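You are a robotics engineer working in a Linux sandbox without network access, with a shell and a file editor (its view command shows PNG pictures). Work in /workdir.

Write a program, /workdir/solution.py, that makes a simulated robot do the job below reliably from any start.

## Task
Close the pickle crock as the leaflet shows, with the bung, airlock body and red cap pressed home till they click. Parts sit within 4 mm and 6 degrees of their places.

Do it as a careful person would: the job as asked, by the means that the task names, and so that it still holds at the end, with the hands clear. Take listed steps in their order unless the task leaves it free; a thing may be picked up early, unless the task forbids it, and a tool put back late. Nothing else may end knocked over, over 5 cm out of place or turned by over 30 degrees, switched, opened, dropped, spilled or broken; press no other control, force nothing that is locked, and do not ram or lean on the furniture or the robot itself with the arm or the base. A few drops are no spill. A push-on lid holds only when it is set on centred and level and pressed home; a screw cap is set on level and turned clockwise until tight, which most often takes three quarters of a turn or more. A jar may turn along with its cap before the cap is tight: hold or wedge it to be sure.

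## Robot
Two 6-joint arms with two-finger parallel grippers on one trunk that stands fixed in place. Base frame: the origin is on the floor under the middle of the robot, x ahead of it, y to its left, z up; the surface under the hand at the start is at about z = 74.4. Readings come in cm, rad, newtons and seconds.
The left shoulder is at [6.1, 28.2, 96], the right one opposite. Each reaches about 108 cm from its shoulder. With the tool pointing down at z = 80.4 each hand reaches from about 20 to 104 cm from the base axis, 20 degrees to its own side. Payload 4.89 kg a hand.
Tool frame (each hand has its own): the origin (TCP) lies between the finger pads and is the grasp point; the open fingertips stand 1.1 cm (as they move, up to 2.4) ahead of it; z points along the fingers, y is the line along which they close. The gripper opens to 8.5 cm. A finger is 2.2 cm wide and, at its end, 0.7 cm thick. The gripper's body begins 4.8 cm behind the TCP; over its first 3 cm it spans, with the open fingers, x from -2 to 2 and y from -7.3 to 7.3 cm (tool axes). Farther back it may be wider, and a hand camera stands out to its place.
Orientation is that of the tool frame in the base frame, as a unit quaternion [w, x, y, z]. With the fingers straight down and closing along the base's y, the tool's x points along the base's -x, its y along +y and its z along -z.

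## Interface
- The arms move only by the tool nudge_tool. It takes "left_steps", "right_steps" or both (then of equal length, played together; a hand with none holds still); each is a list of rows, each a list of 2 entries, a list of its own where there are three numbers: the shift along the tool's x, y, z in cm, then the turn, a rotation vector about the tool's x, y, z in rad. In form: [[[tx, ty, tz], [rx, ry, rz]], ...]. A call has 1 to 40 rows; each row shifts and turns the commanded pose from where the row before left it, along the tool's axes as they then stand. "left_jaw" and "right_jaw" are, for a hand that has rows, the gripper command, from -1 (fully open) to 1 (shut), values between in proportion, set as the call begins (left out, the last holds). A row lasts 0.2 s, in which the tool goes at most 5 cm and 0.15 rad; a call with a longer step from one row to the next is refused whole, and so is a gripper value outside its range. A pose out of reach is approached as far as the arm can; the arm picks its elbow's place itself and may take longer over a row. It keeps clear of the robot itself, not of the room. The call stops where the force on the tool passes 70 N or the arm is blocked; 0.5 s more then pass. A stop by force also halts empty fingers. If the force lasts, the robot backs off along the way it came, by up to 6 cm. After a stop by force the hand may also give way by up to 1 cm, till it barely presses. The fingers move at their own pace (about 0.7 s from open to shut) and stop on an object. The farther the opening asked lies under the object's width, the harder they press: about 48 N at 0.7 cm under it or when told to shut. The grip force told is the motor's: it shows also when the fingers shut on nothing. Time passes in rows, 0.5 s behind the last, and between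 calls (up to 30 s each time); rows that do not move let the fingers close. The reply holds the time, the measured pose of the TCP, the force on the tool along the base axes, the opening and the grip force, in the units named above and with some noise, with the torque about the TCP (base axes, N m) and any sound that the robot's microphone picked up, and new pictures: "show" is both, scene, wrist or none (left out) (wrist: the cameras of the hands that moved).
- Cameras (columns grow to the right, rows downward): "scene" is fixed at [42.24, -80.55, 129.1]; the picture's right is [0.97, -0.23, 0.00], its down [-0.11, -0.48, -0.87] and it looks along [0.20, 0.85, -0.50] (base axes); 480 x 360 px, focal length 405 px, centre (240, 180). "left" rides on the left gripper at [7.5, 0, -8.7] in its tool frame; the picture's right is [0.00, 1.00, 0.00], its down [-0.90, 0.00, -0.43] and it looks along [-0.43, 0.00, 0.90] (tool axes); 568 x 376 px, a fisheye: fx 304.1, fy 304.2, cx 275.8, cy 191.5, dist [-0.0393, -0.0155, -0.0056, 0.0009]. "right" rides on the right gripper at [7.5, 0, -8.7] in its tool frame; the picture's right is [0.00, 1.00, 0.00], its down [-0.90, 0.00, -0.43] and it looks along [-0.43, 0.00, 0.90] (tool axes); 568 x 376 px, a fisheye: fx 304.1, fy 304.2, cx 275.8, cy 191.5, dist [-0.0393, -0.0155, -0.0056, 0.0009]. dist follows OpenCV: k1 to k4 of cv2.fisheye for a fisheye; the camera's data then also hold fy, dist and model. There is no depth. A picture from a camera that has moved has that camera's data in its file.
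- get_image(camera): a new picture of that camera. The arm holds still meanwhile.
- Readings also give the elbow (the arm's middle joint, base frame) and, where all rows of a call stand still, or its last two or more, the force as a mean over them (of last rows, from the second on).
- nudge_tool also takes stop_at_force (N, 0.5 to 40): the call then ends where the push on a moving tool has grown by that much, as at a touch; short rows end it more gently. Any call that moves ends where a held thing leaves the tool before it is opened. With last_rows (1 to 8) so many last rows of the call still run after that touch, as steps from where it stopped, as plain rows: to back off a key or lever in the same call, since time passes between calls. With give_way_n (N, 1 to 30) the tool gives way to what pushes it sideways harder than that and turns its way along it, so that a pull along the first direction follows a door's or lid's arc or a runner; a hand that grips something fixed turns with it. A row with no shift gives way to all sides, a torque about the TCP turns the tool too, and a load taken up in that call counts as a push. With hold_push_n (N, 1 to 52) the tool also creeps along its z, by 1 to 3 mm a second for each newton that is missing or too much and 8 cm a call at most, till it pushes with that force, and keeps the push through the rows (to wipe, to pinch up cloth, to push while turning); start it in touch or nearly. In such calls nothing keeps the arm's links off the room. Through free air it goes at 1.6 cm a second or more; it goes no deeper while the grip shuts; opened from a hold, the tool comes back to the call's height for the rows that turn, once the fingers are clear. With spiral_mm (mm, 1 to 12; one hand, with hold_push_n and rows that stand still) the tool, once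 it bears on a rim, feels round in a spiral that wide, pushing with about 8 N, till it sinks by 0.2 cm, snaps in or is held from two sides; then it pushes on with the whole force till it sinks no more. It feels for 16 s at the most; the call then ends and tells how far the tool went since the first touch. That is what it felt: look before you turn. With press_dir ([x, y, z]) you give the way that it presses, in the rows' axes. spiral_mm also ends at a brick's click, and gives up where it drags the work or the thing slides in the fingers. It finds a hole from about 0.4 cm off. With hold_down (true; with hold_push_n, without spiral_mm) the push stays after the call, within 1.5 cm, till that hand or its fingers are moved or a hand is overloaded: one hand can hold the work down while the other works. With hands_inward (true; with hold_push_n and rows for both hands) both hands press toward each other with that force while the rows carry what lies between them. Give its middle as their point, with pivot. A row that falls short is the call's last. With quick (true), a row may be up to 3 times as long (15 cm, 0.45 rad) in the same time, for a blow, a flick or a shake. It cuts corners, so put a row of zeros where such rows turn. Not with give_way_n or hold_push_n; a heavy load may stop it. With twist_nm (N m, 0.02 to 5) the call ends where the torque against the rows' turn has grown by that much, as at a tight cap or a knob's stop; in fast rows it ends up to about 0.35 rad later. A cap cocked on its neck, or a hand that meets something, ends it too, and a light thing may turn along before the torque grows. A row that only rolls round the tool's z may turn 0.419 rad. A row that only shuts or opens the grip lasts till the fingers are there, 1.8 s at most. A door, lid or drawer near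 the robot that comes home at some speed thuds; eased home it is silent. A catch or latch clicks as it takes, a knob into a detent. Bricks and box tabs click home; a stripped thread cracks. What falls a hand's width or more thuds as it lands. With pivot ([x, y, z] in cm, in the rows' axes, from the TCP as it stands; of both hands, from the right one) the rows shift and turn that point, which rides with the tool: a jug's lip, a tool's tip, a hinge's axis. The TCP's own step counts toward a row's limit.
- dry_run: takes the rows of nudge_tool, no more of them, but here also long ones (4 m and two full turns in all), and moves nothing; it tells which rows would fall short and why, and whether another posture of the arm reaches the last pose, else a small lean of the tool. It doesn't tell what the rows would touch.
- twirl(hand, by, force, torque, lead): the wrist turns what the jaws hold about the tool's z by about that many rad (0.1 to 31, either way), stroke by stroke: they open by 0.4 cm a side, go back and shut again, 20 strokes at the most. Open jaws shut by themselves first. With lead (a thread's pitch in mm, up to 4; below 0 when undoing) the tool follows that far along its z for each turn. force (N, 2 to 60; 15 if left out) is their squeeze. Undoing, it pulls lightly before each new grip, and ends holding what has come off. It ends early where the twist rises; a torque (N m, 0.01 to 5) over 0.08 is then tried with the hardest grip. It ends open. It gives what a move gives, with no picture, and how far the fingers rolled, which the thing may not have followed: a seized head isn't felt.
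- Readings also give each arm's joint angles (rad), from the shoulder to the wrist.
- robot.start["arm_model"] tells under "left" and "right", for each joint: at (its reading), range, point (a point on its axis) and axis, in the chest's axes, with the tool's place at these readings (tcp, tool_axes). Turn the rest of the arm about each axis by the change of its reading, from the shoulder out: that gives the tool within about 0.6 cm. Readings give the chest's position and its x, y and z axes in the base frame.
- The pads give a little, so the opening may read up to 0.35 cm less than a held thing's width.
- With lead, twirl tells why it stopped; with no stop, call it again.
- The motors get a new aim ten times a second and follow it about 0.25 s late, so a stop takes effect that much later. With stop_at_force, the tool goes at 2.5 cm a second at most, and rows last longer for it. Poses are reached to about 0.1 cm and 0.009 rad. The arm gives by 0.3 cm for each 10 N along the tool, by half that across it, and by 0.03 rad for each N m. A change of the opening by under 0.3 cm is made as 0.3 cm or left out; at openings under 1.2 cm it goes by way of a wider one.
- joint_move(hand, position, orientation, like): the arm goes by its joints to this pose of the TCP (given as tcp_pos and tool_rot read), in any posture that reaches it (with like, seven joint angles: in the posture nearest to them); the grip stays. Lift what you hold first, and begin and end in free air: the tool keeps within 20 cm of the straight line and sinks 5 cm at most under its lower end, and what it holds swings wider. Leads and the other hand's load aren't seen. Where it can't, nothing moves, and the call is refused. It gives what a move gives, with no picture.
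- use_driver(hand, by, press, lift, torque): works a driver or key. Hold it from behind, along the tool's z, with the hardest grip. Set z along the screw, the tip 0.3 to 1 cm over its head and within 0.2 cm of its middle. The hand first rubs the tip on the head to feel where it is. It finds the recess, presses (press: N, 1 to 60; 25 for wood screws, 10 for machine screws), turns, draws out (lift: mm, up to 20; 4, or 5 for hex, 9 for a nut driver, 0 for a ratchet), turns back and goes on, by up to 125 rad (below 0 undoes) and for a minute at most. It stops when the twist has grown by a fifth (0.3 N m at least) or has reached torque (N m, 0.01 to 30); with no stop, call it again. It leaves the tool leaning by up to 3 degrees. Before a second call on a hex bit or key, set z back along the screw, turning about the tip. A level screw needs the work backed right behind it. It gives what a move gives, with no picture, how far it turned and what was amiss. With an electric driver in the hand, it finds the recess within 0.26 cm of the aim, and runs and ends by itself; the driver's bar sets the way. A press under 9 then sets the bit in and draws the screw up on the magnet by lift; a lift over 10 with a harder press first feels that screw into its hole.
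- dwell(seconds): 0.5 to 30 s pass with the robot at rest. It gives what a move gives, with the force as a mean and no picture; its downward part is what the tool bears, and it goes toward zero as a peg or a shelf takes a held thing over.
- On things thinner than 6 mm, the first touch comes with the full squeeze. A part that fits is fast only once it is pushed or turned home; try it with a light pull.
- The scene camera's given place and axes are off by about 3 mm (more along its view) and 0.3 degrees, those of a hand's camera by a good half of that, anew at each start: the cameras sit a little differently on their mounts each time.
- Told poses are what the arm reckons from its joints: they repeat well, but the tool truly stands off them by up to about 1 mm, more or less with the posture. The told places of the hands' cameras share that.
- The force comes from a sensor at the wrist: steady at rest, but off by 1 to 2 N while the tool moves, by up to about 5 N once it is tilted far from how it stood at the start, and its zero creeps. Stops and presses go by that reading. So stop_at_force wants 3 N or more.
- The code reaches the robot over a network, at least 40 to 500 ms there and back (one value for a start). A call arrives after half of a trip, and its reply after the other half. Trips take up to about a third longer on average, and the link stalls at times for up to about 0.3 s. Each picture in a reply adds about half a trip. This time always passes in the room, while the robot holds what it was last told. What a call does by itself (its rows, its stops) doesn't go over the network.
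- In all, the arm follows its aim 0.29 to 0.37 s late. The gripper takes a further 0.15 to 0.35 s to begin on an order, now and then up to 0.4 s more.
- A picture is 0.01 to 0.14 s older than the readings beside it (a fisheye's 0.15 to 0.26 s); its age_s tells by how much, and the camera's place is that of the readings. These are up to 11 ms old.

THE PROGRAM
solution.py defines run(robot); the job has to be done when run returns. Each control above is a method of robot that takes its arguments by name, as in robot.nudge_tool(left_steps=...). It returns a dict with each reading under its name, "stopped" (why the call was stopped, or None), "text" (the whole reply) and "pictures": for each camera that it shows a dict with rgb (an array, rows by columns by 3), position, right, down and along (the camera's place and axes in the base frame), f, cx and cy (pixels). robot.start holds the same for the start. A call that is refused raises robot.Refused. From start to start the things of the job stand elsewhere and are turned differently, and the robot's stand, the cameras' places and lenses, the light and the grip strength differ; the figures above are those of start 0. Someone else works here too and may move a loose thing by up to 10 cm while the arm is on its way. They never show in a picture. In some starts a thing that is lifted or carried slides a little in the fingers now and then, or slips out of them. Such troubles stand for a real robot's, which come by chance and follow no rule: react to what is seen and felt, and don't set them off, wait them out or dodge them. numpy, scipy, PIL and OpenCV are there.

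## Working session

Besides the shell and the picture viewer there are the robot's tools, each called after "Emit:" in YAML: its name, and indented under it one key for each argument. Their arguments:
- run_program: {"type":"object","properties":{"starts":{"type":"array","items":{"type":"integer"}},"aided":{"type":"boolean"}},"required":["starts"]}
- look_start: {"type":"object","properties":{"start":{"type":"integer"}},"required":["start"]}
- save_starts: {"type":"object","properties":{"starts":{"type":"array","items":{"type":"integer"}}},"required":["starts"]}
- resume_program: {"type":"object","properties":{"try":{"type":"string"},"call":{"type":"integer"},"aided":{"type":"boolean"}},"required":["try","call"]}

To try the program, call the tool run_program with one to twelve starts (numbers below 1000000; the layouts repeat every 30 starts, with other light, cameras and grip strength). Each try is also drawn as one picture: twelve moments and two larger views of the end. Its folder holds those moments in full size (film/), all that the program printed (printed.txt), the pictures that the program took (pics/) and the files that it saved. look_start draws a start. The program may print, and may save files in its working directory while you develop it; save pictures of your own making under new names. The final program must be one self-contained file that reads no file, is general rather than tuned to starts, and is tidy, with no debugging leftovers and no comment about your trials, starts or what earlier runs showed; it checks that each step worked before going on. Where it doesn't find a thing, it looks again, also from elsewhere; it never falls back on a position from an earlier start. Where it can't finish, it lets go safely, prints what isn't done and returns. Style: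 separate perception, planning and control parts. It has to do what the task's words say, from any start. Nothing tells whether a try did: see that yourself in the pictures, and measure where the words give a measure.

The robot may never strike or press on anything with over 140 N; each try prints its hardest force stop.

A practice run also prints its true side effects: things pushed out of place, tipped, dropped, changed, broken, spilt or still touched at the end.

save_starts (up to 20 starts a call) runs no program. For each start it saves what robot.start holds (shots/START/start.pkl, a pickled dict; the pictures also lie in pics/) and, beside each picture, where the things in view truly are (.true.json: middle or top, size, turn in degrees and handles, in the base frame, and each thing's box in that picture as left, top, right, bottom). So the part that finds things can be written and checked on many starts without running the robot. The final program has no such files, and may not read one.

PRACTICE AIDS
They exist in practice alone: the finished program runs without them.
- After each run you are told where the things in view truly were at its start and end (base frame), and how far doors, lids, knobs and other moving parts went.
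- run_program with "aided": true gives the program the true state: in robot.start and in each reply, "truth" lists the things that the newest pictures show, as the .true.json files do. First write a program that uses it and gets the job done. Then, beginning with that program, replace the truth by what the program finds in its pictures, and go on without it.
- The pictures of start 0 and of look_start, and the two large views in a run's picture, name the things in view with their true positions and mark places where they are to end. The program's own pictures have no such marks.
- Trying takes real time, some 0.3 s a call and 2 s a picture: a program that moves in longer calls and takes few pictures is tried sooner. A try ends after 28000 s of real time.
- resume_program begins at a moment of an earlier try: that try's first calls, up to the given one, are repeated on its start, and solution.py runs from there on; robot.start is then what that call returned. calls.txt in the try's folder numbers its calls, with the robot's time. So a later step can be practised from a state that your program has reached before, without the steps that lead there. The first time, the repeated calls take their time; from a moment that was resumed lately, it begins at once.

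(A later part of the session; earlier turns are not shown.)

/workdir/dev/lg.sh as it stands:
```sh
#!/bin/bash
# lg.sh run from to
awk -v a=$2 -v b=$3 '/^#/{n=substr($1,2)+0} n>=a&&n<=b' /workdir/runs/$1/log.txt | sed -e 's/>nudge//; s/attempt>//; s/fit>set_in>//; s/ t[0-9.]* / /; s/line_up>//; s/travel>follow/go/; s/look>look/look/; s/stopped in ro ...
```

Emit:
run_program:
  starts: [5,14,15,16,17,18,19,20,21,22,23,25]
  aided: true

```text
start 5: the program ran to its end; ended at 1844 s after 448 calls; force stops 0; side effects: none; picture: runs/013_start5/film.png
truly, at the start (base frame, cm): pickle crock middle [66.2, -10.8, 82.0], turned 107.0 degrees; brine plate middle [67.1, 14.9, 77.2], turned -49.0 degrees; crock weight middle [58.0, 27.8, 75.5], turned 64.0 degrees; crock weight middle [70.0, 43.8, 75.5], turned 165.0 degrees; crock gasket middle [85.7, 27.6, 75.1], turned 25.0 degrees; crock lid middle [89.9, -15.3, 76.1], turned -79.0 degrees; airlock float middle [79.9, 14.0, 76.3], turned 107.0 degrees; rubber bung middle [62.0, -23.9, 75.9], turned 102.0 degrees; airlock body middle [92.7, -30.5, 76.4], turned 62.0 degrees; airlock cap middle [68.7, -42.8, 75.4], turned 116.0 degrees; airlock holder middle [82.1, -29.0, 75.9], turned -84.0 degrees
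truly, at the end (base frame, cm): pickle crock middle [66.2, -10.8, 82.0], turned 107.0 degrees; crock lid middle [66.2, -10.8, 90.0], turned -79.0 degrees; airlock float middle [66.3, -10.9, 95.6], turned 87.0 degrees; rubber bung middle [66.2, -10.8, 91.5], turned 88.0 degrees; airlock body middle [66.2, -10.8, 94.4], turned -16.0 degrees; airlock cap middle [66.2, -10.8, 97.8], turned 146.0 degrees
[#52] Looking again: the gasket is no longer where it was seen.
[#131] Looking again: the airlock body could not be lined up with its seat.
[#183] Looking again: the red cap is not to be seen.
[#203] Looking again: the red cap is not to be seen.
[#223] Looking again: the red cap is not to be seen.
[#243] Looking again: the red cap is not to be seen.
[#264] Looking again: the red cap is not to be seen.
[#283] Looking again: the red cap is not to be seen.
[#303] Looking again: the red cap is not to be seen.
[#324] Looking again: the red cap is not to be seen.
[#343] Looking again: the red cap is not to be seen.
[#364] Looking again: the red cap is not to be seen.
[#383] Looking again: the red cap is not to be seen.
[#401] Looking again: the right hand did not get where it was sent (fell short).
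[#420] Looking again: the red cap is not to be seen.
[#448] The crock is closed.

start 14: the program ran to its end; ended at 505 s after 196 calls; force stops 0; side effects: none; picture: runs/013_start14/film.png
truly, at the start (base frame, cm): pickle crock middle [53.1, 4.3, 80.4], turned -65.0 degrees; brine plate middle [61.4, 25.5, 75.6], turned -25.0 degrees; crock weight middle [57.3, 39.5, 74.0], turned -102.0 degrees; crock weight middle [68.2, 40.4, 74.0], turned -48.0 degrees; crock gasket middle [82.0, 17.1, 73.6], turned -70.0 degrees; crock lid middle [88.6, -18.3, 74.6], turned -170.0 degrees; airlock float middle [65.3, -15.1, 74.7], turned -87.0 degrees; rubber bung middle [91.7, 1.1, 74.4], turned -101.0 degrees; airlock body middle [78.7, 4.8, 74.9], turned 101.0 degrees; airlock cap middle [70.4, -7.9, 73.8], turned -32.0 degrees; airlock holder middle [77.2, -24.3, 74.3], turned -81.0 degrees
truly, at the end (base frame, cm): pickle crock middle [53.1, 4.3, 80.4], turned -65.0 degrees; brine plate middle [53.2, 4.2, 83.1], turned -56.0 degrees; crock weight middle [53.3, 4.1, 82.0], turned -146.0 degrees; crock weight middle [53.1, 4.1, 83.7], turned -94.0 degrees; crock gasket middle [53.1, 4.5, 86.6], turned -85.0 degrees; crock lid middle [53.1, 4.4, 88.5], turned -140.0 degrees; airlock float middle [53.2, 4.3, 94.1], turned -70.0 degrees; rubber bung middle [53.1, 4.4, 90.0], turned -115.0 degrees; airlock body middle [53.1, 4.4, 92.9], turned 14.0 degrees; airlock cap middle [53.1, 4.4, 96.3], turned -17.0 degrees
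[#7] Looking again: the brine plate is no longer where it was seen.
[#196] The crock is closed.

start 15: the program ran to its end; ended at 729 s after 201 calls; force stops 0; side effects: none; picture: runs/013_start15/film.png
truly, at the start (base frame, cm): pickle crock middle [72.3, -13.4, 82.2], turned -99.0 degrees; brine plate middle [60.0, 7.2, 77.4], turned 159.0 degrees; crock weight middle [65.8, 24.7, 75.7], turned -147.0 degrees; crock weight middle [80.3, 16.7, 75.7], turned 88.0 degrees; crock gasket middle [86.5, 1.9, 75.3], turned -99.0 degrees; crock lid middle [80.2, -35.9, 76.3], turned -94.0 degrees; airlock float middle [59.0, -22.9, 76.5], turned 8.0 degrees; rubber bung middle [51.8, -12.6, 76.1], turned -118.0 degrees; airlock body middle [50.2, -22.4, 76.6], turned -168.0 degrees; airlock cap middle [38.4, -29.2, 75.6], turned 115.0 degrees; airlock holder middle [65.2, -44.1, 76.1], turned -103.0 degrees
truly, at the end (base frame, cm): pickle crock middle [80.5, -15.6, 82.2], turned -98.0 degrees; brine plate middle [60.0, 7.2, 77.4], turned 159.0 degrees; crock weight middle [65.8, 24.7, 75.7], turned -147.0 degrees; crock weight middle [80.3, 16.7, 75.7], turned 88.0 degrees; crock gasket middle [86.5, 1.9, 75.3], turned -99.0 degrees; crock lid middle [80.2, -35.9, 76.3], turned -94.0 degrees; airlock float middle [59.0, -22.9, 76.5], turned 8.0 degrees; rubber bung middle [51.8, -12.6, 76.1], turned -118.0 degrees; airlock body middle [50.2, -22.4, 76.6], turned -168.0 degrees; airlock cap middle [38.4, -29.2, 75.6], turned 115.0 degrees
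[#5] Looking again: the brine plate is not to be seen.
[#21] Looking again: the brine plate is not to be seen.
[#37] Looking again: the brine plate is not to be seen.
[#53] Looking again: the brine plate is not to be seen.
[#66] Looking again: the brine plate is not to be seen.
[#80] Looking again: the brine plate is not to be seen.
[#95] Looking again: the brine plate is not to be seen.
[#110] Looking again: the brine plate is not to be seen.
[#124] Looking again: the brine plate is not to be seen.
[#139] Looking again: the brine plate is not to be seen.
[#154] Looking again: the brine plate is not to be seen.
[#170] Looking again: the brine plate is not to be seen.
[#185] Looking again: the brine plate is not to be seen.
[#200] Looking again: the left hand did not get where it was sent (fell short).
[#201] Not done: brine plate, first weight, second weight, gasket, lid, bung, airlock body, float, red cap.

start 16: the program ran to its end; ended at 472 s after 212 calls; force stops 0; side effects: none; picture: runs/013_start16/film.png
truly, at the start (base frame, cm): pickle crock middle [61.5, 8.4, 81.5], turned -115.0 degrees; brine plate middle [83.2, 5.2, 76.7], turned -90.0 degrees; crock weight middle [63.1, 31.6, 75.0], turned -51.0 degrees; crock weight middle [90.2, 31.5, 75.0], turned 77.0 degrees; crock gasket middle [84.1, 19.9, 74.6], turned -97.0 degrees; crock lid middle [74.1, -12.5, 75.6], turned -8.0 degrees; airlock float middle [51.4, -7.4, 75.8], turned 145.0 degrees; rubber bung middle [40.0, -19.3, 75.4], turned 15.0 degrees; airlock body middle [57.1, -27.7, 75.9], turned -49.0 degrees; airlock cap middle [60.3, -10.3, 74.9], turned -54.0 degrees; airlock holder middle [68.2, -29.5, 75.4], turned -96.0 degrees
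truly, at the end (base frame, cm): pickle crock middle [61.6, 8.4, 81.5], turned -115.0 degrees; crock gasket middle [61.5, 8.3, 87.6], turned -139.0 degrees; crock lid middle [61.6, 8.3, 89.5], turned 6.0 degrees; airlock float middle [61.7, 8.4, 95.1], turned 156.0 degrees; rubber bung middle [61.6, 8.3, 91.0], turned 45.0 degrees; airlock body middle [61.6, 8.3, 93.9], turned 178.0 degrees; airlock cap middle [61.6, 8.3, 97.3], turned -45.0 degrees
[#66] Looking again: the gasket could not be lined up with its seat.
[#87] Looking again: the fingers met something on their way to the gasket.
[#212] The crock is closed.

start 17: the program ran to its end; ended at 406 s after 184 calls; force stops 0; side effects: none; picture: runs/013_start17/film.png
truly, at the start (base frame, cm): pickle crock middle [63.4, -0.7, 81.7], turned 170.0 degrees; brine plate middle [54.2, 21.6, 76.9], turned 55.0 degrees; crock weight middle [83.7, 18.3, 75.2], turned 14.0 degrees; crock weight middle [82.5, 30.0, 75.2], turned 54.0 degrees; crock gasket middle [79.7, -1.6, 74.8], turned 84.0 degrees; crock lid middle [70.1, -23.8, 75.8], turned -95.0 degrees; airlock float middle [62.6, -11.9, 76.0], turned 98.0 degrees; rubber bung middle [45.7, -24.4, 75.6], turned -16.0 degrees; airlock body middle [84.6, -16.5, 76.1], turned -24.0 degrees; airlock cap middle [80.5, -34.3, 75.1], turned -164.0 degrees; airlock holder middle [64.4, -41.2, 75.6], turned -98.0 degrees
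truly, at the end (base frame, cm): pickle crock middle [63.4, -0.7, 81.7], turned 170.0 degrees; brine plate middle [63.5, -0.7, 84.4], turned 41.0 degrees; crock weight middle [63.5, -0.7, 83.2], turned -15.0 degrees; crock weight middle [63.5, -0.7, 84.9], turned 24.0 degrees; crock gasket middle [63.5, -0.6, 87.8], turned 84.0 degrees; crock lid middle [63.4, -0.7, 89.7], turned -65.0 degrees; airlock float middle [63.4, -0.6, 95.3], turned 111.0 degrees; rubber bung middle [63.4, -0.7, 91.2], turned 15.0 degrees; airlock body middle [63.4, -0.7, 94.1], turned -136.0 degrees; airlock cap middle [63.5, -0.7, 97.5], turned -134.0 degrees
[#184] The crock is closed.

start 18: the program ran to its end; ended at 375 s after 175 calls; force stops 0; side effects: none; picture: runs/013_start18/film.png
truly, at the start (base frame, cm): pickle crock middle [74.2, 13.8, 81.9], turned 97.0 degrees; brine plate middle [52.4, 15.6, 77.1], turned -75.0 degrees; crock weight middle [62.8, 55.9, 75.5], turned 113.0 degrees; crock weight middle [57.3, 36.4, 75.5], turned 1.0 degrees; crock gasket middle [71.5, 40.1, 75.1], turned -6.0 degrees; crock lid middle [83.5, -1.2, 76.1], turned -81.0 degrees; airlock float middle [65.3, -17.3, 76.2], turned 11.0 degrees; rubber bung middle [61.9, 18.1, 75.9], turned 21.0 degrees; airlock body middle [88.0, -15.3, 76.4], turned -10.0 degrees; airlock cap middle [52.6, -1.7, 75.3], turned 31.0 degrees; airlock holder middle [75.6, -15.6, 75.8], turned -81.0 degrees
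truly, at the end (base frame, cm): pickle crock middle [74.2, 13.8, 81.9], turned 97.0 degrees; crock gasket middle [74.1, 13.8, 88.1], turned -21.0 degrees; crock lid middle [74.2, 13.8, 90.0], turned -81.0 degrees; airlock float middle [74.2, 13.8, 95.5], turned 31.0 degrees; rubber bung middle [74.2, 13.8, 91.5], turned 63.0 degrees; airlock body middle [74.2, 13.8, 94.3], turned -135.0 degrees; airlock cap middle [74.2, 13.8, 97.7], turned 46.0 degrees
[#175] The crock is closed.

start 19: the program ran to its end; ended at 1163 s after 435 calls; force stops 0; side effects: none; picture: runs/013_start19/film.png
truly, at the start (base frame, cm): pickle crock middle [80.6, -2.8, 80.6], turned -93.0 degrees; brine plate middle [75.0, 18.0, 75.8], turned -144.0 degrees; crock weight middle [52.3, 17.3, 74.1], turned 6.0 degrees; crock weight middle [75.2, 35.1, 74.1], turned -101.0 degrees; crock gasket middle [91.8, 14.5, 73.7], turned -11.0 degrees; crock lid middle [94.4, -22.7, 74.7], turned -91.0 degrees; airlock float middle [53.2, -17.2, 74.9], turned 58.0 degrees; rubber bung middle [60.3, -9.1, 74.5], turned -136.0 degrees; airlock body middle [61.1, -17.9, 75.0], turned -167.0 degrees; airlock cap middle [75.6, -19.1, 74.0], turned -27.0 degrees; airlock holder middle [80.5, -33.9, 74.5], turned -90.0 degrees
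truly, at the end (base frame, cm): pickle crock middle [80.6, -2.8, 80.6], turned -93.0 degrees; crock weight middle [55.6, -3.3, 74.1], turned 128.0 degrees; crock weight middle [53.1, -25.8, 74.1], turned -118.0 degrees; crock gasket middle [91.8, 14.5, 73.7], turned -11.0 degrees; crock lid middle [94.4, -22.7, 74.7], turned -91.0 degrees; airlock float middle [53.2, -17.2, 74.9], turned 58.0 degrees; rubber bung middle [60.3, -9.1, 74.5], turned -136.0 degrees; airlock body middle [61.1, -17.9, 75.0], turned -167.0 degrees; airlock cap middle [75.6, -19.1, 74.0], turned -27.0 degrees
[#19] Looking again: the brine plate could not be lined up with its seat.
[#58] Looking again: the weight slipped out of the fingers.
[#82] Looking again: the first weight could not be lined up with its seat.
[#104] Looking again: the weight slipped out of the fingers.
[#128] Looking again: the first weight could not be lined up with its seat.
[#158] Looking again: the first weight could not be lined up with its seat.
[#188] Looking again: the first weight could not be lined up with its seat.
[#218] Looking again: the first weight could not be lined up with its seat.
[#248] Looking again: the first weight could not be lined up with its seat.
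[#278] Looking again: the first weight could not be lined up with its seat.
[#308] Looking again: the first weight could not be lined up with its seat.
[#338] Looking again: the first weight could not be lined up with its seat.
[#368] Looking again: the first weight could not be lined up with its seat.
[#398] Looking again: the first weight could not be lined up with its seat.
[#428] Looking again: the first weight could not be lined up with its seat.
[#435] Not done: first weight, second weight, gasket, lid, bung, airlock body, float, red cap.

start 20: the program ran to its end; ended at 375 s after 155 calls; force stops 0; side effects: none; picture: runs/013_start20/film.png
truly, at the start (base frame, cm): pickle crock middle [67.0, 4.4, 80.7], turned 104.0 degrees; brine plate middle [50.7, 24.6, 75.9], turned -22.0 degrees; crock weight middle [63.6, 29.5, 74.3], turned -85.0 degrees; crock weight middle [52.4, 38.2, 74.3], turned -174.0 degrees; crock gasket middle [79.4, 34.2, 73.9], turned 5.0 degrees; crock lid middle [72.2, -16.8, 74.9], turned -81.0 degrees; airlock float middle [57.5, -14.6, 75.0], turned 9.0 degrees; rubber bung middle [45.2, 1.1, 74.7], turned 47.0 degrees; airlock body middle [49.9, -34.3, 75.2], turned -43.0 degrees; airlock cap middle [43.7, -19.1, 74.1], turned -154.0 degrees; airlock holder middle [61.3, -30.8, 74.6], turned -95.0 degrees
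truly, at the end (base frame, cm): pickle crock middle [67.0, 4.4, 80.7], turned 104.0 degrees; crock lid middle [67.0, 4.4, 88.8], turned -67.0 degrees; airlock float middle [66.9, 4.4, 94.3], turned 39.0 degrees; rubber bung middle [67.0, 4.4, 90.3], turned 61.0 degrees; airlock body middle [67.0, 4.4, 93.1], turned 179.0 degrees; airlock cap middle [67.0, 4.4, 96.5], turned -124.0 degrees; airlock holder middle [61.3, -30.8, 74.6], turned -95.0 degrees
[#155] The crock is closed.

start 21: the program ran to its end; ended at 338 s after 157 calls; force stops 0; side effects: none; picture: runs/013_start21/film.png
truly, at the start (base frame, cm): pickle crock middle [74.9, 10.6, 81.2], turned -105.0 degrees; brine plate middle [68.6, 28.7, 76.4], turned -121.0 degrees; crock weight middle [52.6, 30.8, 74.7], turned 20.0 degrees; crock weight middle [95.4, 40.8, 74.7], turned 43.0 degrees; crock gasket middle [85.1, 27.3, 74.3], turned -93.0 degrees; crock lid middle [84.3, -10.1, 75.3], turned -30.0 degrees; airlock float middle [57.3, -25.5, 75.5], turned 115.0 degrees; rubber bung middle [70.7, -12.0, 75.1], turned -46.0 degrees; airlock body middle [63.0, -18.7, 75.6], turned 67.0 degrees; airlock cap middle [49.4, -0.5, 74.6], turned 104.0 degrees; airlock holder middle [71.7, -22.7, 75.1], turned -95.0 degrees
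truly, at the end (base frame, cm): pickle crock middle [74.9, 10.6, 81.2], turned -105.0 degrees; crock gasket middle [74.9, 10.8, 87.3], turned -107.0 degrees; crock lid middle [75.0, 10.6, 89.2], turned -14.0 degrees; airlock float middle [75.1, 10.6, 94.8], turned 144.0 degrees; rubber bung middle [75.0, 10.6, 90.7], turned -30.0 degrees; airlock body middle [75.0, 10.6, 93.6], turned 73.0 degrees; airlock cap middle [75.0, 10.6, 97.0], turned 120.0 degrees
[#157] The crock is closed.

start 22: the program ran to its end; ended at 1454 s after 380 calls; force stops 0; side effects: none; picture: runs/013_start22/film.png
truly, at the start (base frame, cm): pickle crock middle [64.1, 12.2, 81.9], turned -99.0 degrees; brine plate middle [52.5, 28.2, 77.1], turned 100.0 degrees; crock weight middle [84.1, 52.6, 75.5], turned -25.0 degrees; crock weight middle [71.6, 49.9, 75.5], turned 76.0 degrees; crock gasket middle [82.9, 35.4, 75.1], turned 1.0 degrees; crock lid middle [91.4, 13.2, 76.1], turned -64.0 degrees; airlock float middle [69.9, 27.5, 76.2], turned -107.0 degrees; rubber bung middle [96.2, -2.0, 75.9], turned -2.0 degrees; airlock body middle [79.1, 3.6, 76.4], turned -172.0 degrees; airlock cap middle [55.1, -6.9, 75.3], turned -18.0 degrees; airlock holder middle [83.6, -4.9, 75.8], turned -77.0 degrees
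truly, at the end (base frame, cm): pickle crock middle [64.1, 12.2, 81.9], turned -99.0 degrees; crock lid middle [64.1, 12.1, 90.0], turned -64.0 degrees; airlock float middle [69.9, 27.5, 76.2], turned -107.0 degrees; rubber bung middle [83.3, -13.7, 75.9], turned 47.0 degrees; airlock body middle [79.1, 3.6, 76.4], turned -172.0 degrees; airlock cap middle [55.1, -6.9, 75.3], turned -18.0 degrees
[#22] Looking again: the weight is no longer where it was seen.
[#114] Looking again: the bung slipped out of the fingers.
[#137] Looking again: the bung is not to be seen.
[#159] Looking again: the bung is not to be seen.
[#182] Looking again: the bung is not to be seen.
[#205] Looking again: the bung is not to be seen.
[#227] Looking again: the bung is not to be seen.
[#249] Looking again: the bung is not to be seen.
[#271] Looking again: the bung is not to be seen.
[#291] Looking again: the bung is no longer where it was seen.
[#314] Looking again: the bung is not to be seen.
[#337] Looking again: the bung is not to be seen.
[#359] Looking again: the bung is not to be seen.
[#379] Looking again: the bung is no longer where it was seen.
[#380] Not done: bung, airlock body, float, red cap.

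start 23: the program ran to its end; ended at 402 s after 164 calls; force stops 0; side effects: none; picture: runs/013_start23/film.png
truly, at the start (base frame, cm): pickle crock middle [79.5, -4.1, 80.6], turned 78.0 degrees; brine plate middle [60.3, 15.6, 75.8], turned -97.0 degrees; crock weight middle [49.2, 4.5, 74.1], turned 20.0 degrees; crock weight middle [89.7, 28.8, 74.1], turned -120.0 degrees; crock gasket middle [86.3, 15.0, 73.7], turned -77.0 degrees; crock lid middle [82.5, -25.9, 74.7], turned -104.0 degrees; airlock float middle [57.7, -9.7, 74.9], turned 127.0 degrees; rubber bung middle [64.0, -5.0, 74.5], turned -98.0 degrees; airlock body middle [70.2, -23.3, 75.0], turned 47.0 degrees; airlock cap middle [56.1, -33.3, 74.0], turned 53.0 degrees; airlock holder middle [68.5, -33.5, 74.5], turned -101.0 degrees
truly, at the end (base frame, cm): pickle crock middle [79.5, -4.1, 80.6], turned 78.0 degrees; brine plate middle [79.5, -4.1, 83.3], turned -112.0 degrees; crock weight middle [79.4, -4.1, 83.8], turned 20.0 degrees; crock weight middle [79.5, -4.1, 82.1], turned -150.0 degrees; crock gasket middle [79.5, -4.0, 86.7], turned -92.0 degrees; crock lid middle [79.5, -4.1, 88.6], turned -89.0 degrees; airlock float middle [79.6, -4.1, 94.2], turned 128.0 degrees; rubber bung middle [79.5, -4.1, 90.1], turned -127.0 degrees; airlock body middle [79.5, -4.1, 93.0], turned -151.0 degrees; airlock cap middle [79.5, -4.1, 96.4], turned 68.0 degrees
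[#164] The crock is closed.

start 25: the program ran to its end; ended at 449 s after 166 calls; force stops 0; side effects: none; picture: runs/013_start25/film.png
truly, at the start (base frame, cm): pickle crock middle [77.3, -2.4, 81.1], turned -6.0 degrees; brine plate middle [59.8, 8.7, 76.3], turned 120.0 degrees; crock weight middle [67.7, 36.5, 74.7], turned -34.0 degrees; crock weight middle [88.9, 34.3, 74.7], turned -83.0 degrees; crock gasket middle [87.9, 20.1, 74.3], turned -6.0 degrees; crock lid middle [92.1, -20.5, 75.3], turned -88.0 degrees; airlock float middle [95.1, -36.7, 75.4], turned -45.0 degrees; rubber bung middle [69.8, -26.1, 75.1], turned 82.0 degrees; airlock body middle [51.8, -22.3, 75.6], turned -60.0 degrees; airlock cap middle [80.0, -25.3, 74.5], turned -123.0 degrees; airlock holder middle [78.4, -33.6, 75.0], turned -90.0 degrees
truly, at the end (base frame, cm): pickle crock middle [77.3, -2.4, 81.1], turned -6.0 degrees; brine plate middle [77.2, -2.4, 83.8], turned 166.0 degrees; crock weight middle [77.2, -2.5, 84.4], turned -65.0 degrees; crock weight middle [77.2, -2.4, 82.7], turned -109.0 degrees; crock gasket middle [77.3, -2.3, 87.3], turned -20.0 degrees; crock lid middle [77.2, -2.4, 89.2], turned -69.0 degrees; airlock float middle [77.3, -2.5, 94.8], turned -27.0 degrees; rubber bung middle [77.2, -2.4, 90.7], turned 100.0 degrees; airlock body middle [77.2, -2.4, 93.6], turned -147.0 degrees; airlock cap middle [77.2, -2.4, 97.0], turned 179.0 degrees
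[#166] The crock is closed.
```

```bash
cd /workdir/dev; echo 15; grep read_scene ../runs/013_start15/log.txt | head -3 | cut -c1-300; echo 5; grep read_scene ../runs/013_start5/log.txt | sed -n '1,5p;$p' | sed 's/.*\(lid\)/\1/' | cut -c1-260; ./lg.sh 013_start5 122 132 150; echo 19; ./lg.sh 013_start19 12 20 160
```

```text
15
    read_scene table 74.88 crock[ 72.3 -13.4]; lid[ 80.2 -35.8]; eight[65.8 24.6]; eight[80.2 16.7]; d cap[ 38.4 -29.2];  body[ 99.2 -40.6]L90; rktop[33.1 -4.1]; aflet[22.5 -6.1]; older[ 65.2 -44. ]
    read_scene table 74.88 crock[ 72.3 -13.3]; lid[ 80.2 -35.8]; eight[65.8 24.6]; d cap[ 38.4 -29.2];  body[ 50.6 -24.3]L90; rktop[33.1 -4.1]; aflet[23.7 -2.9]; older[ 65.2 -44. ]
    read_scene table 74.88 crock[ 72.3 -13.4]; lid[ 80.2 -35.8]; eight[65.8 24.6]; eight[80.2 16.7]; d cap[ 38.4 -29.2];  body[ 50.6 -24.3]L90; rktop[33.1 -4.1]; aflet[23.7 -2.2]; older[ 65.2 -44. ]
5
lid[ 90.  -15.3]; plate[67.2 14.9]; eight[58.1 27.9]; eight[70.2 44. ]; d cap[ 68.7 -42.9]; float[80.  14.1]; bung[ 61.9 -23.9];  body[ 92.6 -30.4]L90; rktop[38.8 -1.6]; aflet[98.3 12. ]; older[ 82.4 -29.2]
lid[ 89.9 -15.3]; d cap[ 68.6 -42.8]; float[79.8 14.1]; bung[ 61.8 -23.9];  body[ 92.5 -30.4]L90; rktop[38.8 -1.6]; aflet[98.2 11.9]; older[ 82.4 -29.2]
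lid[ 66.1 -10.9]; bung[ 66.2 -10.8]; float[79.8 14.1];  body[53.5 24.3]L90; rktop[38.8 -1.6]; aflet[ 29.4 -36.1]; older[ 82.4 -29.2]
lid[ 66.1 -10.9]; bung[ 66.2 -10.8];  body[ 66.1 -10.9]; float[ 66.2 -10.9]; rktop[38.8 -1.6]; aflet[ 29.7 -35.1]; older[ 82.4 -29.2]
lid[ 66.1 -10.8]; bung[ 66.2 -10.8];  body[ 66.1 -10.9]; float[ 66.2 -10.9]; rktop[38.8 -1.6]; aflet[ 29.7 -35.1]; older[ 82.4 -29.2]
lid[ 66.1 -10.9]; bung[ 66.2 -10.9];  body[ 66.1 -10.9]; float[ 66.1 -10.9]; d cap[ 68.7 -42.8]; rktop[38.8 -1.6]; aflet[100.1   0.5]; older[ 82.4 -29.2]
#122 r pick>take n2 [91.11, -29.69, 77.45] F [-1.1, 1.2, 0.1] w 3.4 55.8 
#123 r pick>rise n6 [91.1, -29.68, 82.85] F [-1.4, 1.2, -0.8] w 3.4 56.1 
#124 r go n19 [67.0, -11.58, 99.98] F [-0.2, -2.5, 0.5] w 3.4 55.5 foot[ 0.04 -0.02 20.04]
#125 r look n2 [67.03, -11.59, 99.99] F [-0.3, -2.5, 0.5] w 3.4 55.3 foot[ 0.08 -0.02 20.05]
 in_hand airlock body@[ 66.26 -10.83 98.27] lean0 ERR[-0.04 0.07 -0.03] tt1 moved[ 0. -0. 0.] sc0.53
 near None expected crock@[ 66.18 -10.82 81.92] lean0 ERR[-0.02 -0.02 -0.08] tt0
#126 r go n1 [67.02, -11.59, 99.99] F [-0.2, -2.2, 0.1] w 3.4 55.6 foot[ 0.07 -0.02 20.05]
#127 r look n2 [67.02, -11.59, 99.99] F [-0.1, -2.2, 0.7] w 3.4 56.1 foot[ 0.07 -0.02 20.05]
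 in_hand airlock body@[ 66.25 -10.83 98.27] lean0 ERR[-0.05 0.07 -0.03] tt1 moved[ 0. -0. 0.] sc0.53
 near None expected crock@[ 66.18 -10.82 81.92] lean0 ERR[-0.02 -0.02 -0.08] tt0
#128 r go n1 [67.03, -11.59, 99.97] F [-0.2, -2.5, 0.0] w 3.4 56.0 foot[ 0.09 0.01 20.03]
#129 r look n2 [67.03, -11.6, 99.98] F [-0.3, -2.1, 0.4] w 3.4 55.7 foot[ 0.09 0. 20.04]
 in_hand airlock body@[ 66.26 -10.82 98.26] lean0 ERR[-0.04 -0.02 -0.04] tt0 moved[ 0. -0. 0.] sc0.53
 near None expected crock@[ 66.18 -10.82 81.92] lean0 ERR[-0.02 -0.02 -0.08] tt0
#130 r go n1 [67.03, -11.6, 99.98] F [-0.3, -2.4, 0.5] w 3.4 55.6 foot[ 0.09 0. 20.05]
#131 r look n2 [67.03, -11.6, 99.98] F [-0.2, -2.5, 0.4] w 3.4 55.1 foot[ 0.09 0. 20.05]
 in_hand airlock body@[ 66.26 -10.82 98.26] lean0 ERR[-0.04 -0.02 -0.04] tt0 moved[ 0. -0. -0.] sc0.54
 near None expected crock@[ 66.18 -10.82 81.92] lean0 ERR[-0.02 -0.02 -0.08] tt0
!!! Looking again: the airlock body could not be lined up with its seat.
#132 r again>set_aside>set_down>go n23 [52.04, 23.78, 82.97] F [-1.4, 0.5, 0.2] w 3.4 55.2 
19
#12 l go n18 [81.16, 1.63, 96.9] F [-0.3, 0.1, -0.2] w 1.59 41.3 
#13 l look n2 [81.15, 1.65, 96.89] F [-0.1, -0.3, -0.7] w 1.59 41.8 
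 in_hand brine plate@[81.18 1.67 94.36] lean0 ERR[-0.02 0.07 -0.04] tt0 moved[ 0.01 -0.01 -0. ] sc0.49
 near None expected crock@[80.52 -0.75 80.52] lean0 ERR[-0.08 2.05 -0.08] tt0
#14 l go n1 [81.16, 1.65, 96.88] F [0.0, -0.3, -0.4] w 1.59 41.5 
#15 l look n2 [81.15, 1.65, 96.88] F [0.0, -0.4, -0.6] w 1.59 41.2 
 in_hand brine plate@[81.18 1.67 94.35] lean0 ERR[-0.02 0.07 -0.05] tt0 moved[ 0. -0. -0.] sc0.50
 near None expected crock@[80.52 -0.75 80.52] lean0 ERR[-0.08 2.05 -0.08] tt0
#16 l go n1 [81.17, 1.65, 96.85] F [0.1, -0.4, -0.1] w 1.59 41.6 
#17 l look n2 [81.17, 1.65, 96.87] F [-0.2, -0.1, -0.1] w 1.59 41.4 
 in_hand brine plate@[81.18 1.67 94.34] lean0 ERR[-0.02 0.07 -0.06] tt0 moved[ 0. -0. -0.] sc0.50
 near None expected crock@[80.52 -0.75 80.52] lean0 ERR[-0.08 2.05 -0.08] tt0
#18 l go n1 [81.17, 1.65, 96.87] F [-0.2, 0.1, -0.1] w 1.59 41.4 
#19 l look n2 [81.17, 1.65, 96.87] F [-0.1, -0.3, 0.0] w 1.59 41.3 
 in_hand brine plate@[81.18 1.67 94.34] lean0 ERR[-0.02 0.07 -0.06] tt0 moved[ 0. -0. -0.] sc0.50
 near None expected crock@[80.52 -0.75 80.52] lean0 ERR[-0.08 2.05 -0.08] tt0
!!! Looking again: the brine plate could not be lined up with its seat.
#20 l again>set_aside>set_down>go n14 [55.51, -28.28, 83.78] F [0.0, 0.1, 0.0] w 1.59 41.8 
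```

```bash
cd /workdir/dev && echo 16; ./lg.sh 013_start16 58 88 160 | grep -v "survey"; echo 22; grep read_scene ../runs/013_start22/log.txt | sed -n '3,4p' | sed 's/.*\(lid\)/\1/' | cut -c1-260; ./lg.sh 013_start22 111 115 160
```

```text
16
#58 l pick>rise n6 [84.05, 25.98, 82.43] F [0.4, 0.0, -1.0] w 1.12 41.6 
#59 l go n11 [62.55, 15.62, 93.5] F [0.9, -0.1, -0.1] w 1.12 41.5 foot[-0.04 -0.02 16.61]
#60 l look n2 [62.56, 15.66, 93.49] F [0.5, 0.0, -0.7] w 1.12 41.9 foot[-0.02 0.02 16.6 ]
 in_hand gasket@[61.01 9.72 91.1 ] lean0 ERR[ 0.01 -0.08 -0.1 ] tt0 moved[ 0.02 -0.02 0.1 ] sc0.55
 near None expected crock@[61.05 9.71 81.46] lean0 ERR[-0.45 1.31 -0.04] tt0
#61 l go n1 [62.65, 15.61, 93.56] F [0.0, -0.3, -0.4] w 1.12 41.0 foot[ 0.05 -0.04 16.57]
#62 l look n2 [62.65, 15.61, 93.56] F [-0.3, 0.2, -0.7] w 1.12 40.9 foot[ 0.05 -0.04 16.57]
 in_hand gasket@[61.1 9.67 91.17] lean0 ERR[ 0. -0.13 -0.13] tt0 moved[-0. 0. 0.] sc0.51
 near None expected crock@[61.05 9.71 81.46] lean0 ERR[-0.45 1.31 -0.04] tt0
#63 l go n1 [62.65, 15.61, 93.56] F [0.1, 0.3, -0.4] w 1.12 41.4 foot[ 0.05 -0.04 16.56]
#64 l look n2 [62.65, 15.61, 93.56] F [0.0, 0.5, -0.7] w 1.12 41.2 foot[ 0.05 -0.04 16.56]
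 in_hand gasket@[61.1 9.67 91.17] lean0 ERR[ 0. -0.13 -0.13] tt0 moved[-0. 0. 0.] sc0.51
 near None expected crock@[61.05 9.71 81.46] lean0 ERR[-0.45 1.31 -0.04] tt0
#65 l go n1 [62.65, 15.61, 93.56] F [-0.1, 0.3, -0.2] w 1.12 41.5 foot[ 0.06 -0.04 16.56]
#66 l look n2 [62.65, 15.61, 93.56] F [0.0, 0.5, -0.1] w 1.12 41.3 foot[ 0.06 -0.04 16.56]
 in_hand gasket@[61.11 9.67 91.17] lean0 ERR[ 0.01 -0.13 -0.13] tt0 moved[-0. -0. 0.] sc0.51
 near None expected crock@[61.05 9.71 81.46] lean0 ERR[-0.45 1.31 -0.04] tt0
!!! Looking again: the gasket could not be lined up with its seat.
#67 l again>set_aside>set_down>go n11 [82.59, 28.25, 82.44] F [0.1, -0.2, -0.3] w 1.12 41.0 
#68 l again>set_aside>set_down>look n2 [82.59, 28.2, 82.48] F [0.5, -0.1, 0.0] w 1.12 41.0 
 in_hand gasket@[81.05 22.26 80.08] lean0 ERR[ 0.05 -0.14 -0.12] tt0 moved[-0. -0. 0.] sc0.46
#69 l again>set_aside>set_down>move n1 [82.62, 28.22, 81.06] F [0.1, 0.1, 0.5] w 1.12 41.2 
#70 l again>set_aside>set_down>put_down>lower n14 [82.58, 28.21, 76.88] F [0.4, 0.3, 0.3] w 1.12 41.0 TOUCH14 
#71 l again>set_aside>set_down>put_down>let_go n2 [82.58, 28.21, 76.87] F [0.3, 0.3, 0.1] w 2.81 0.1 
#72 l again>set_aside>set_down>put_down>rise n6 [82.6, 28.21, 82.33] F [0.1, 0.2, -0.8] w 2.81 0.2 
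#73 l again>park>go n20 [34.85, 38.96, 109.92] F [1.0, -0.3, -0.1] w 2.81 0.0 
 read_scene table 74.16 crock[61.5 8.4]; plate[61.5 8.3]; eight[61.6 8.3]; eight[61.6 8.3]; asket[81.1 22.3]; lid[ 74.1 -12.5]; d cap[ 60.3 -10.2]; float[51.4 -
#79 l inspect>look_at>go n20 [82.57, 22.37, 83.97] F [0.4, 0.2, 0.6] w 8.52 0.0 
#80 l inspect>look_at>look n2 [82.58, 22.38, 83.97] F [0.0, 0.2, -0.2] w 8.52 0.0 
#81 l inspect>look_at>go n14 [81.05, 20.83, 83.95] F [0.4, -0.4, 0.0] w 8.52 0.0 
#82 l inspect>look_at>look n2 [81.05, 20.82, 83.94] F [0.2, -0.3, 0.1] w 8.52 0.1 
#83 l pick>go n15 [81.03, 28.49, 82.4] F [0.2, -0.2, 0.7] w 2.81 0.1 
#84 l pick>look n2 [81.02, 28.48, 82.38] F [-0.3, 0.4, 0.7] w 2.81 0.1 
 near gasket@[81.07 22.32 74.61] lean0 ERR[-0.03 -0.08 0.01] tt0 moved[-0. -0.01 0. ] sc0.58
#85 l pick>move n2 [81.01, 28.48, 80.88] F [-0.2, 0.0, 0.4] w 2.81 0.1 
#86 l pick>lower n12 [81.06, 28.48, 77.46] F [0.4, -0.3, 0.6] w 2.81 0.0 TOUCH12 
#87 l pick>rise n6 [81.0, 28.47, 82.96] F [-0.4, -0.2, -0.4] w 2.81 0.1 
!!! Looking again: the fingers met something on their way to the gasket.
#88 l again>park>go n19 [34.82, 38.79, 109.95] F [-0.2, -0.5, 0.3] w 2.81 0.1 
22
lid[64.1 12.1]; float[70.  27.4];  body[99.8 45.8]L90; rktop[37.5 17.7]; aflet[28.2 13.4]
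lid[64.1 12.1]; float[70.  27.4];  body[107.2  18.7]L90; rktop[37.5 17.7]; aflet[26.4 11.8]
#111 r pick>lower n12 [69.23, -10.29, 78.29] F [-0.5, -1.1, 0.6] w 5.04 0.1 
#112 r pick>take n2 [69.24, -10.28, 78.34] F [-0.9, -0.2, 1.2] w 2.96 11.7 
#113 r pick>rise n6 [69.24, -10.29, 83.92] F [0.0, -0.5, -0.6] w 2.96 12.0 
#114 r go n10 [67.15, -1.18, 97.18] F [-0.5, -0.7, 0.0] w 2.72 0.0 thud, thud stopped in row 7 (right hand): the held thing left the tool; the commanded pose is
!!! Looking again: the bung slipped out of the fingers.
#115 r again>look_at>go n7 [63.98, 12.14, 105.5] F [0.0, -1.2, 0.6] w 8.52 0.0 
```

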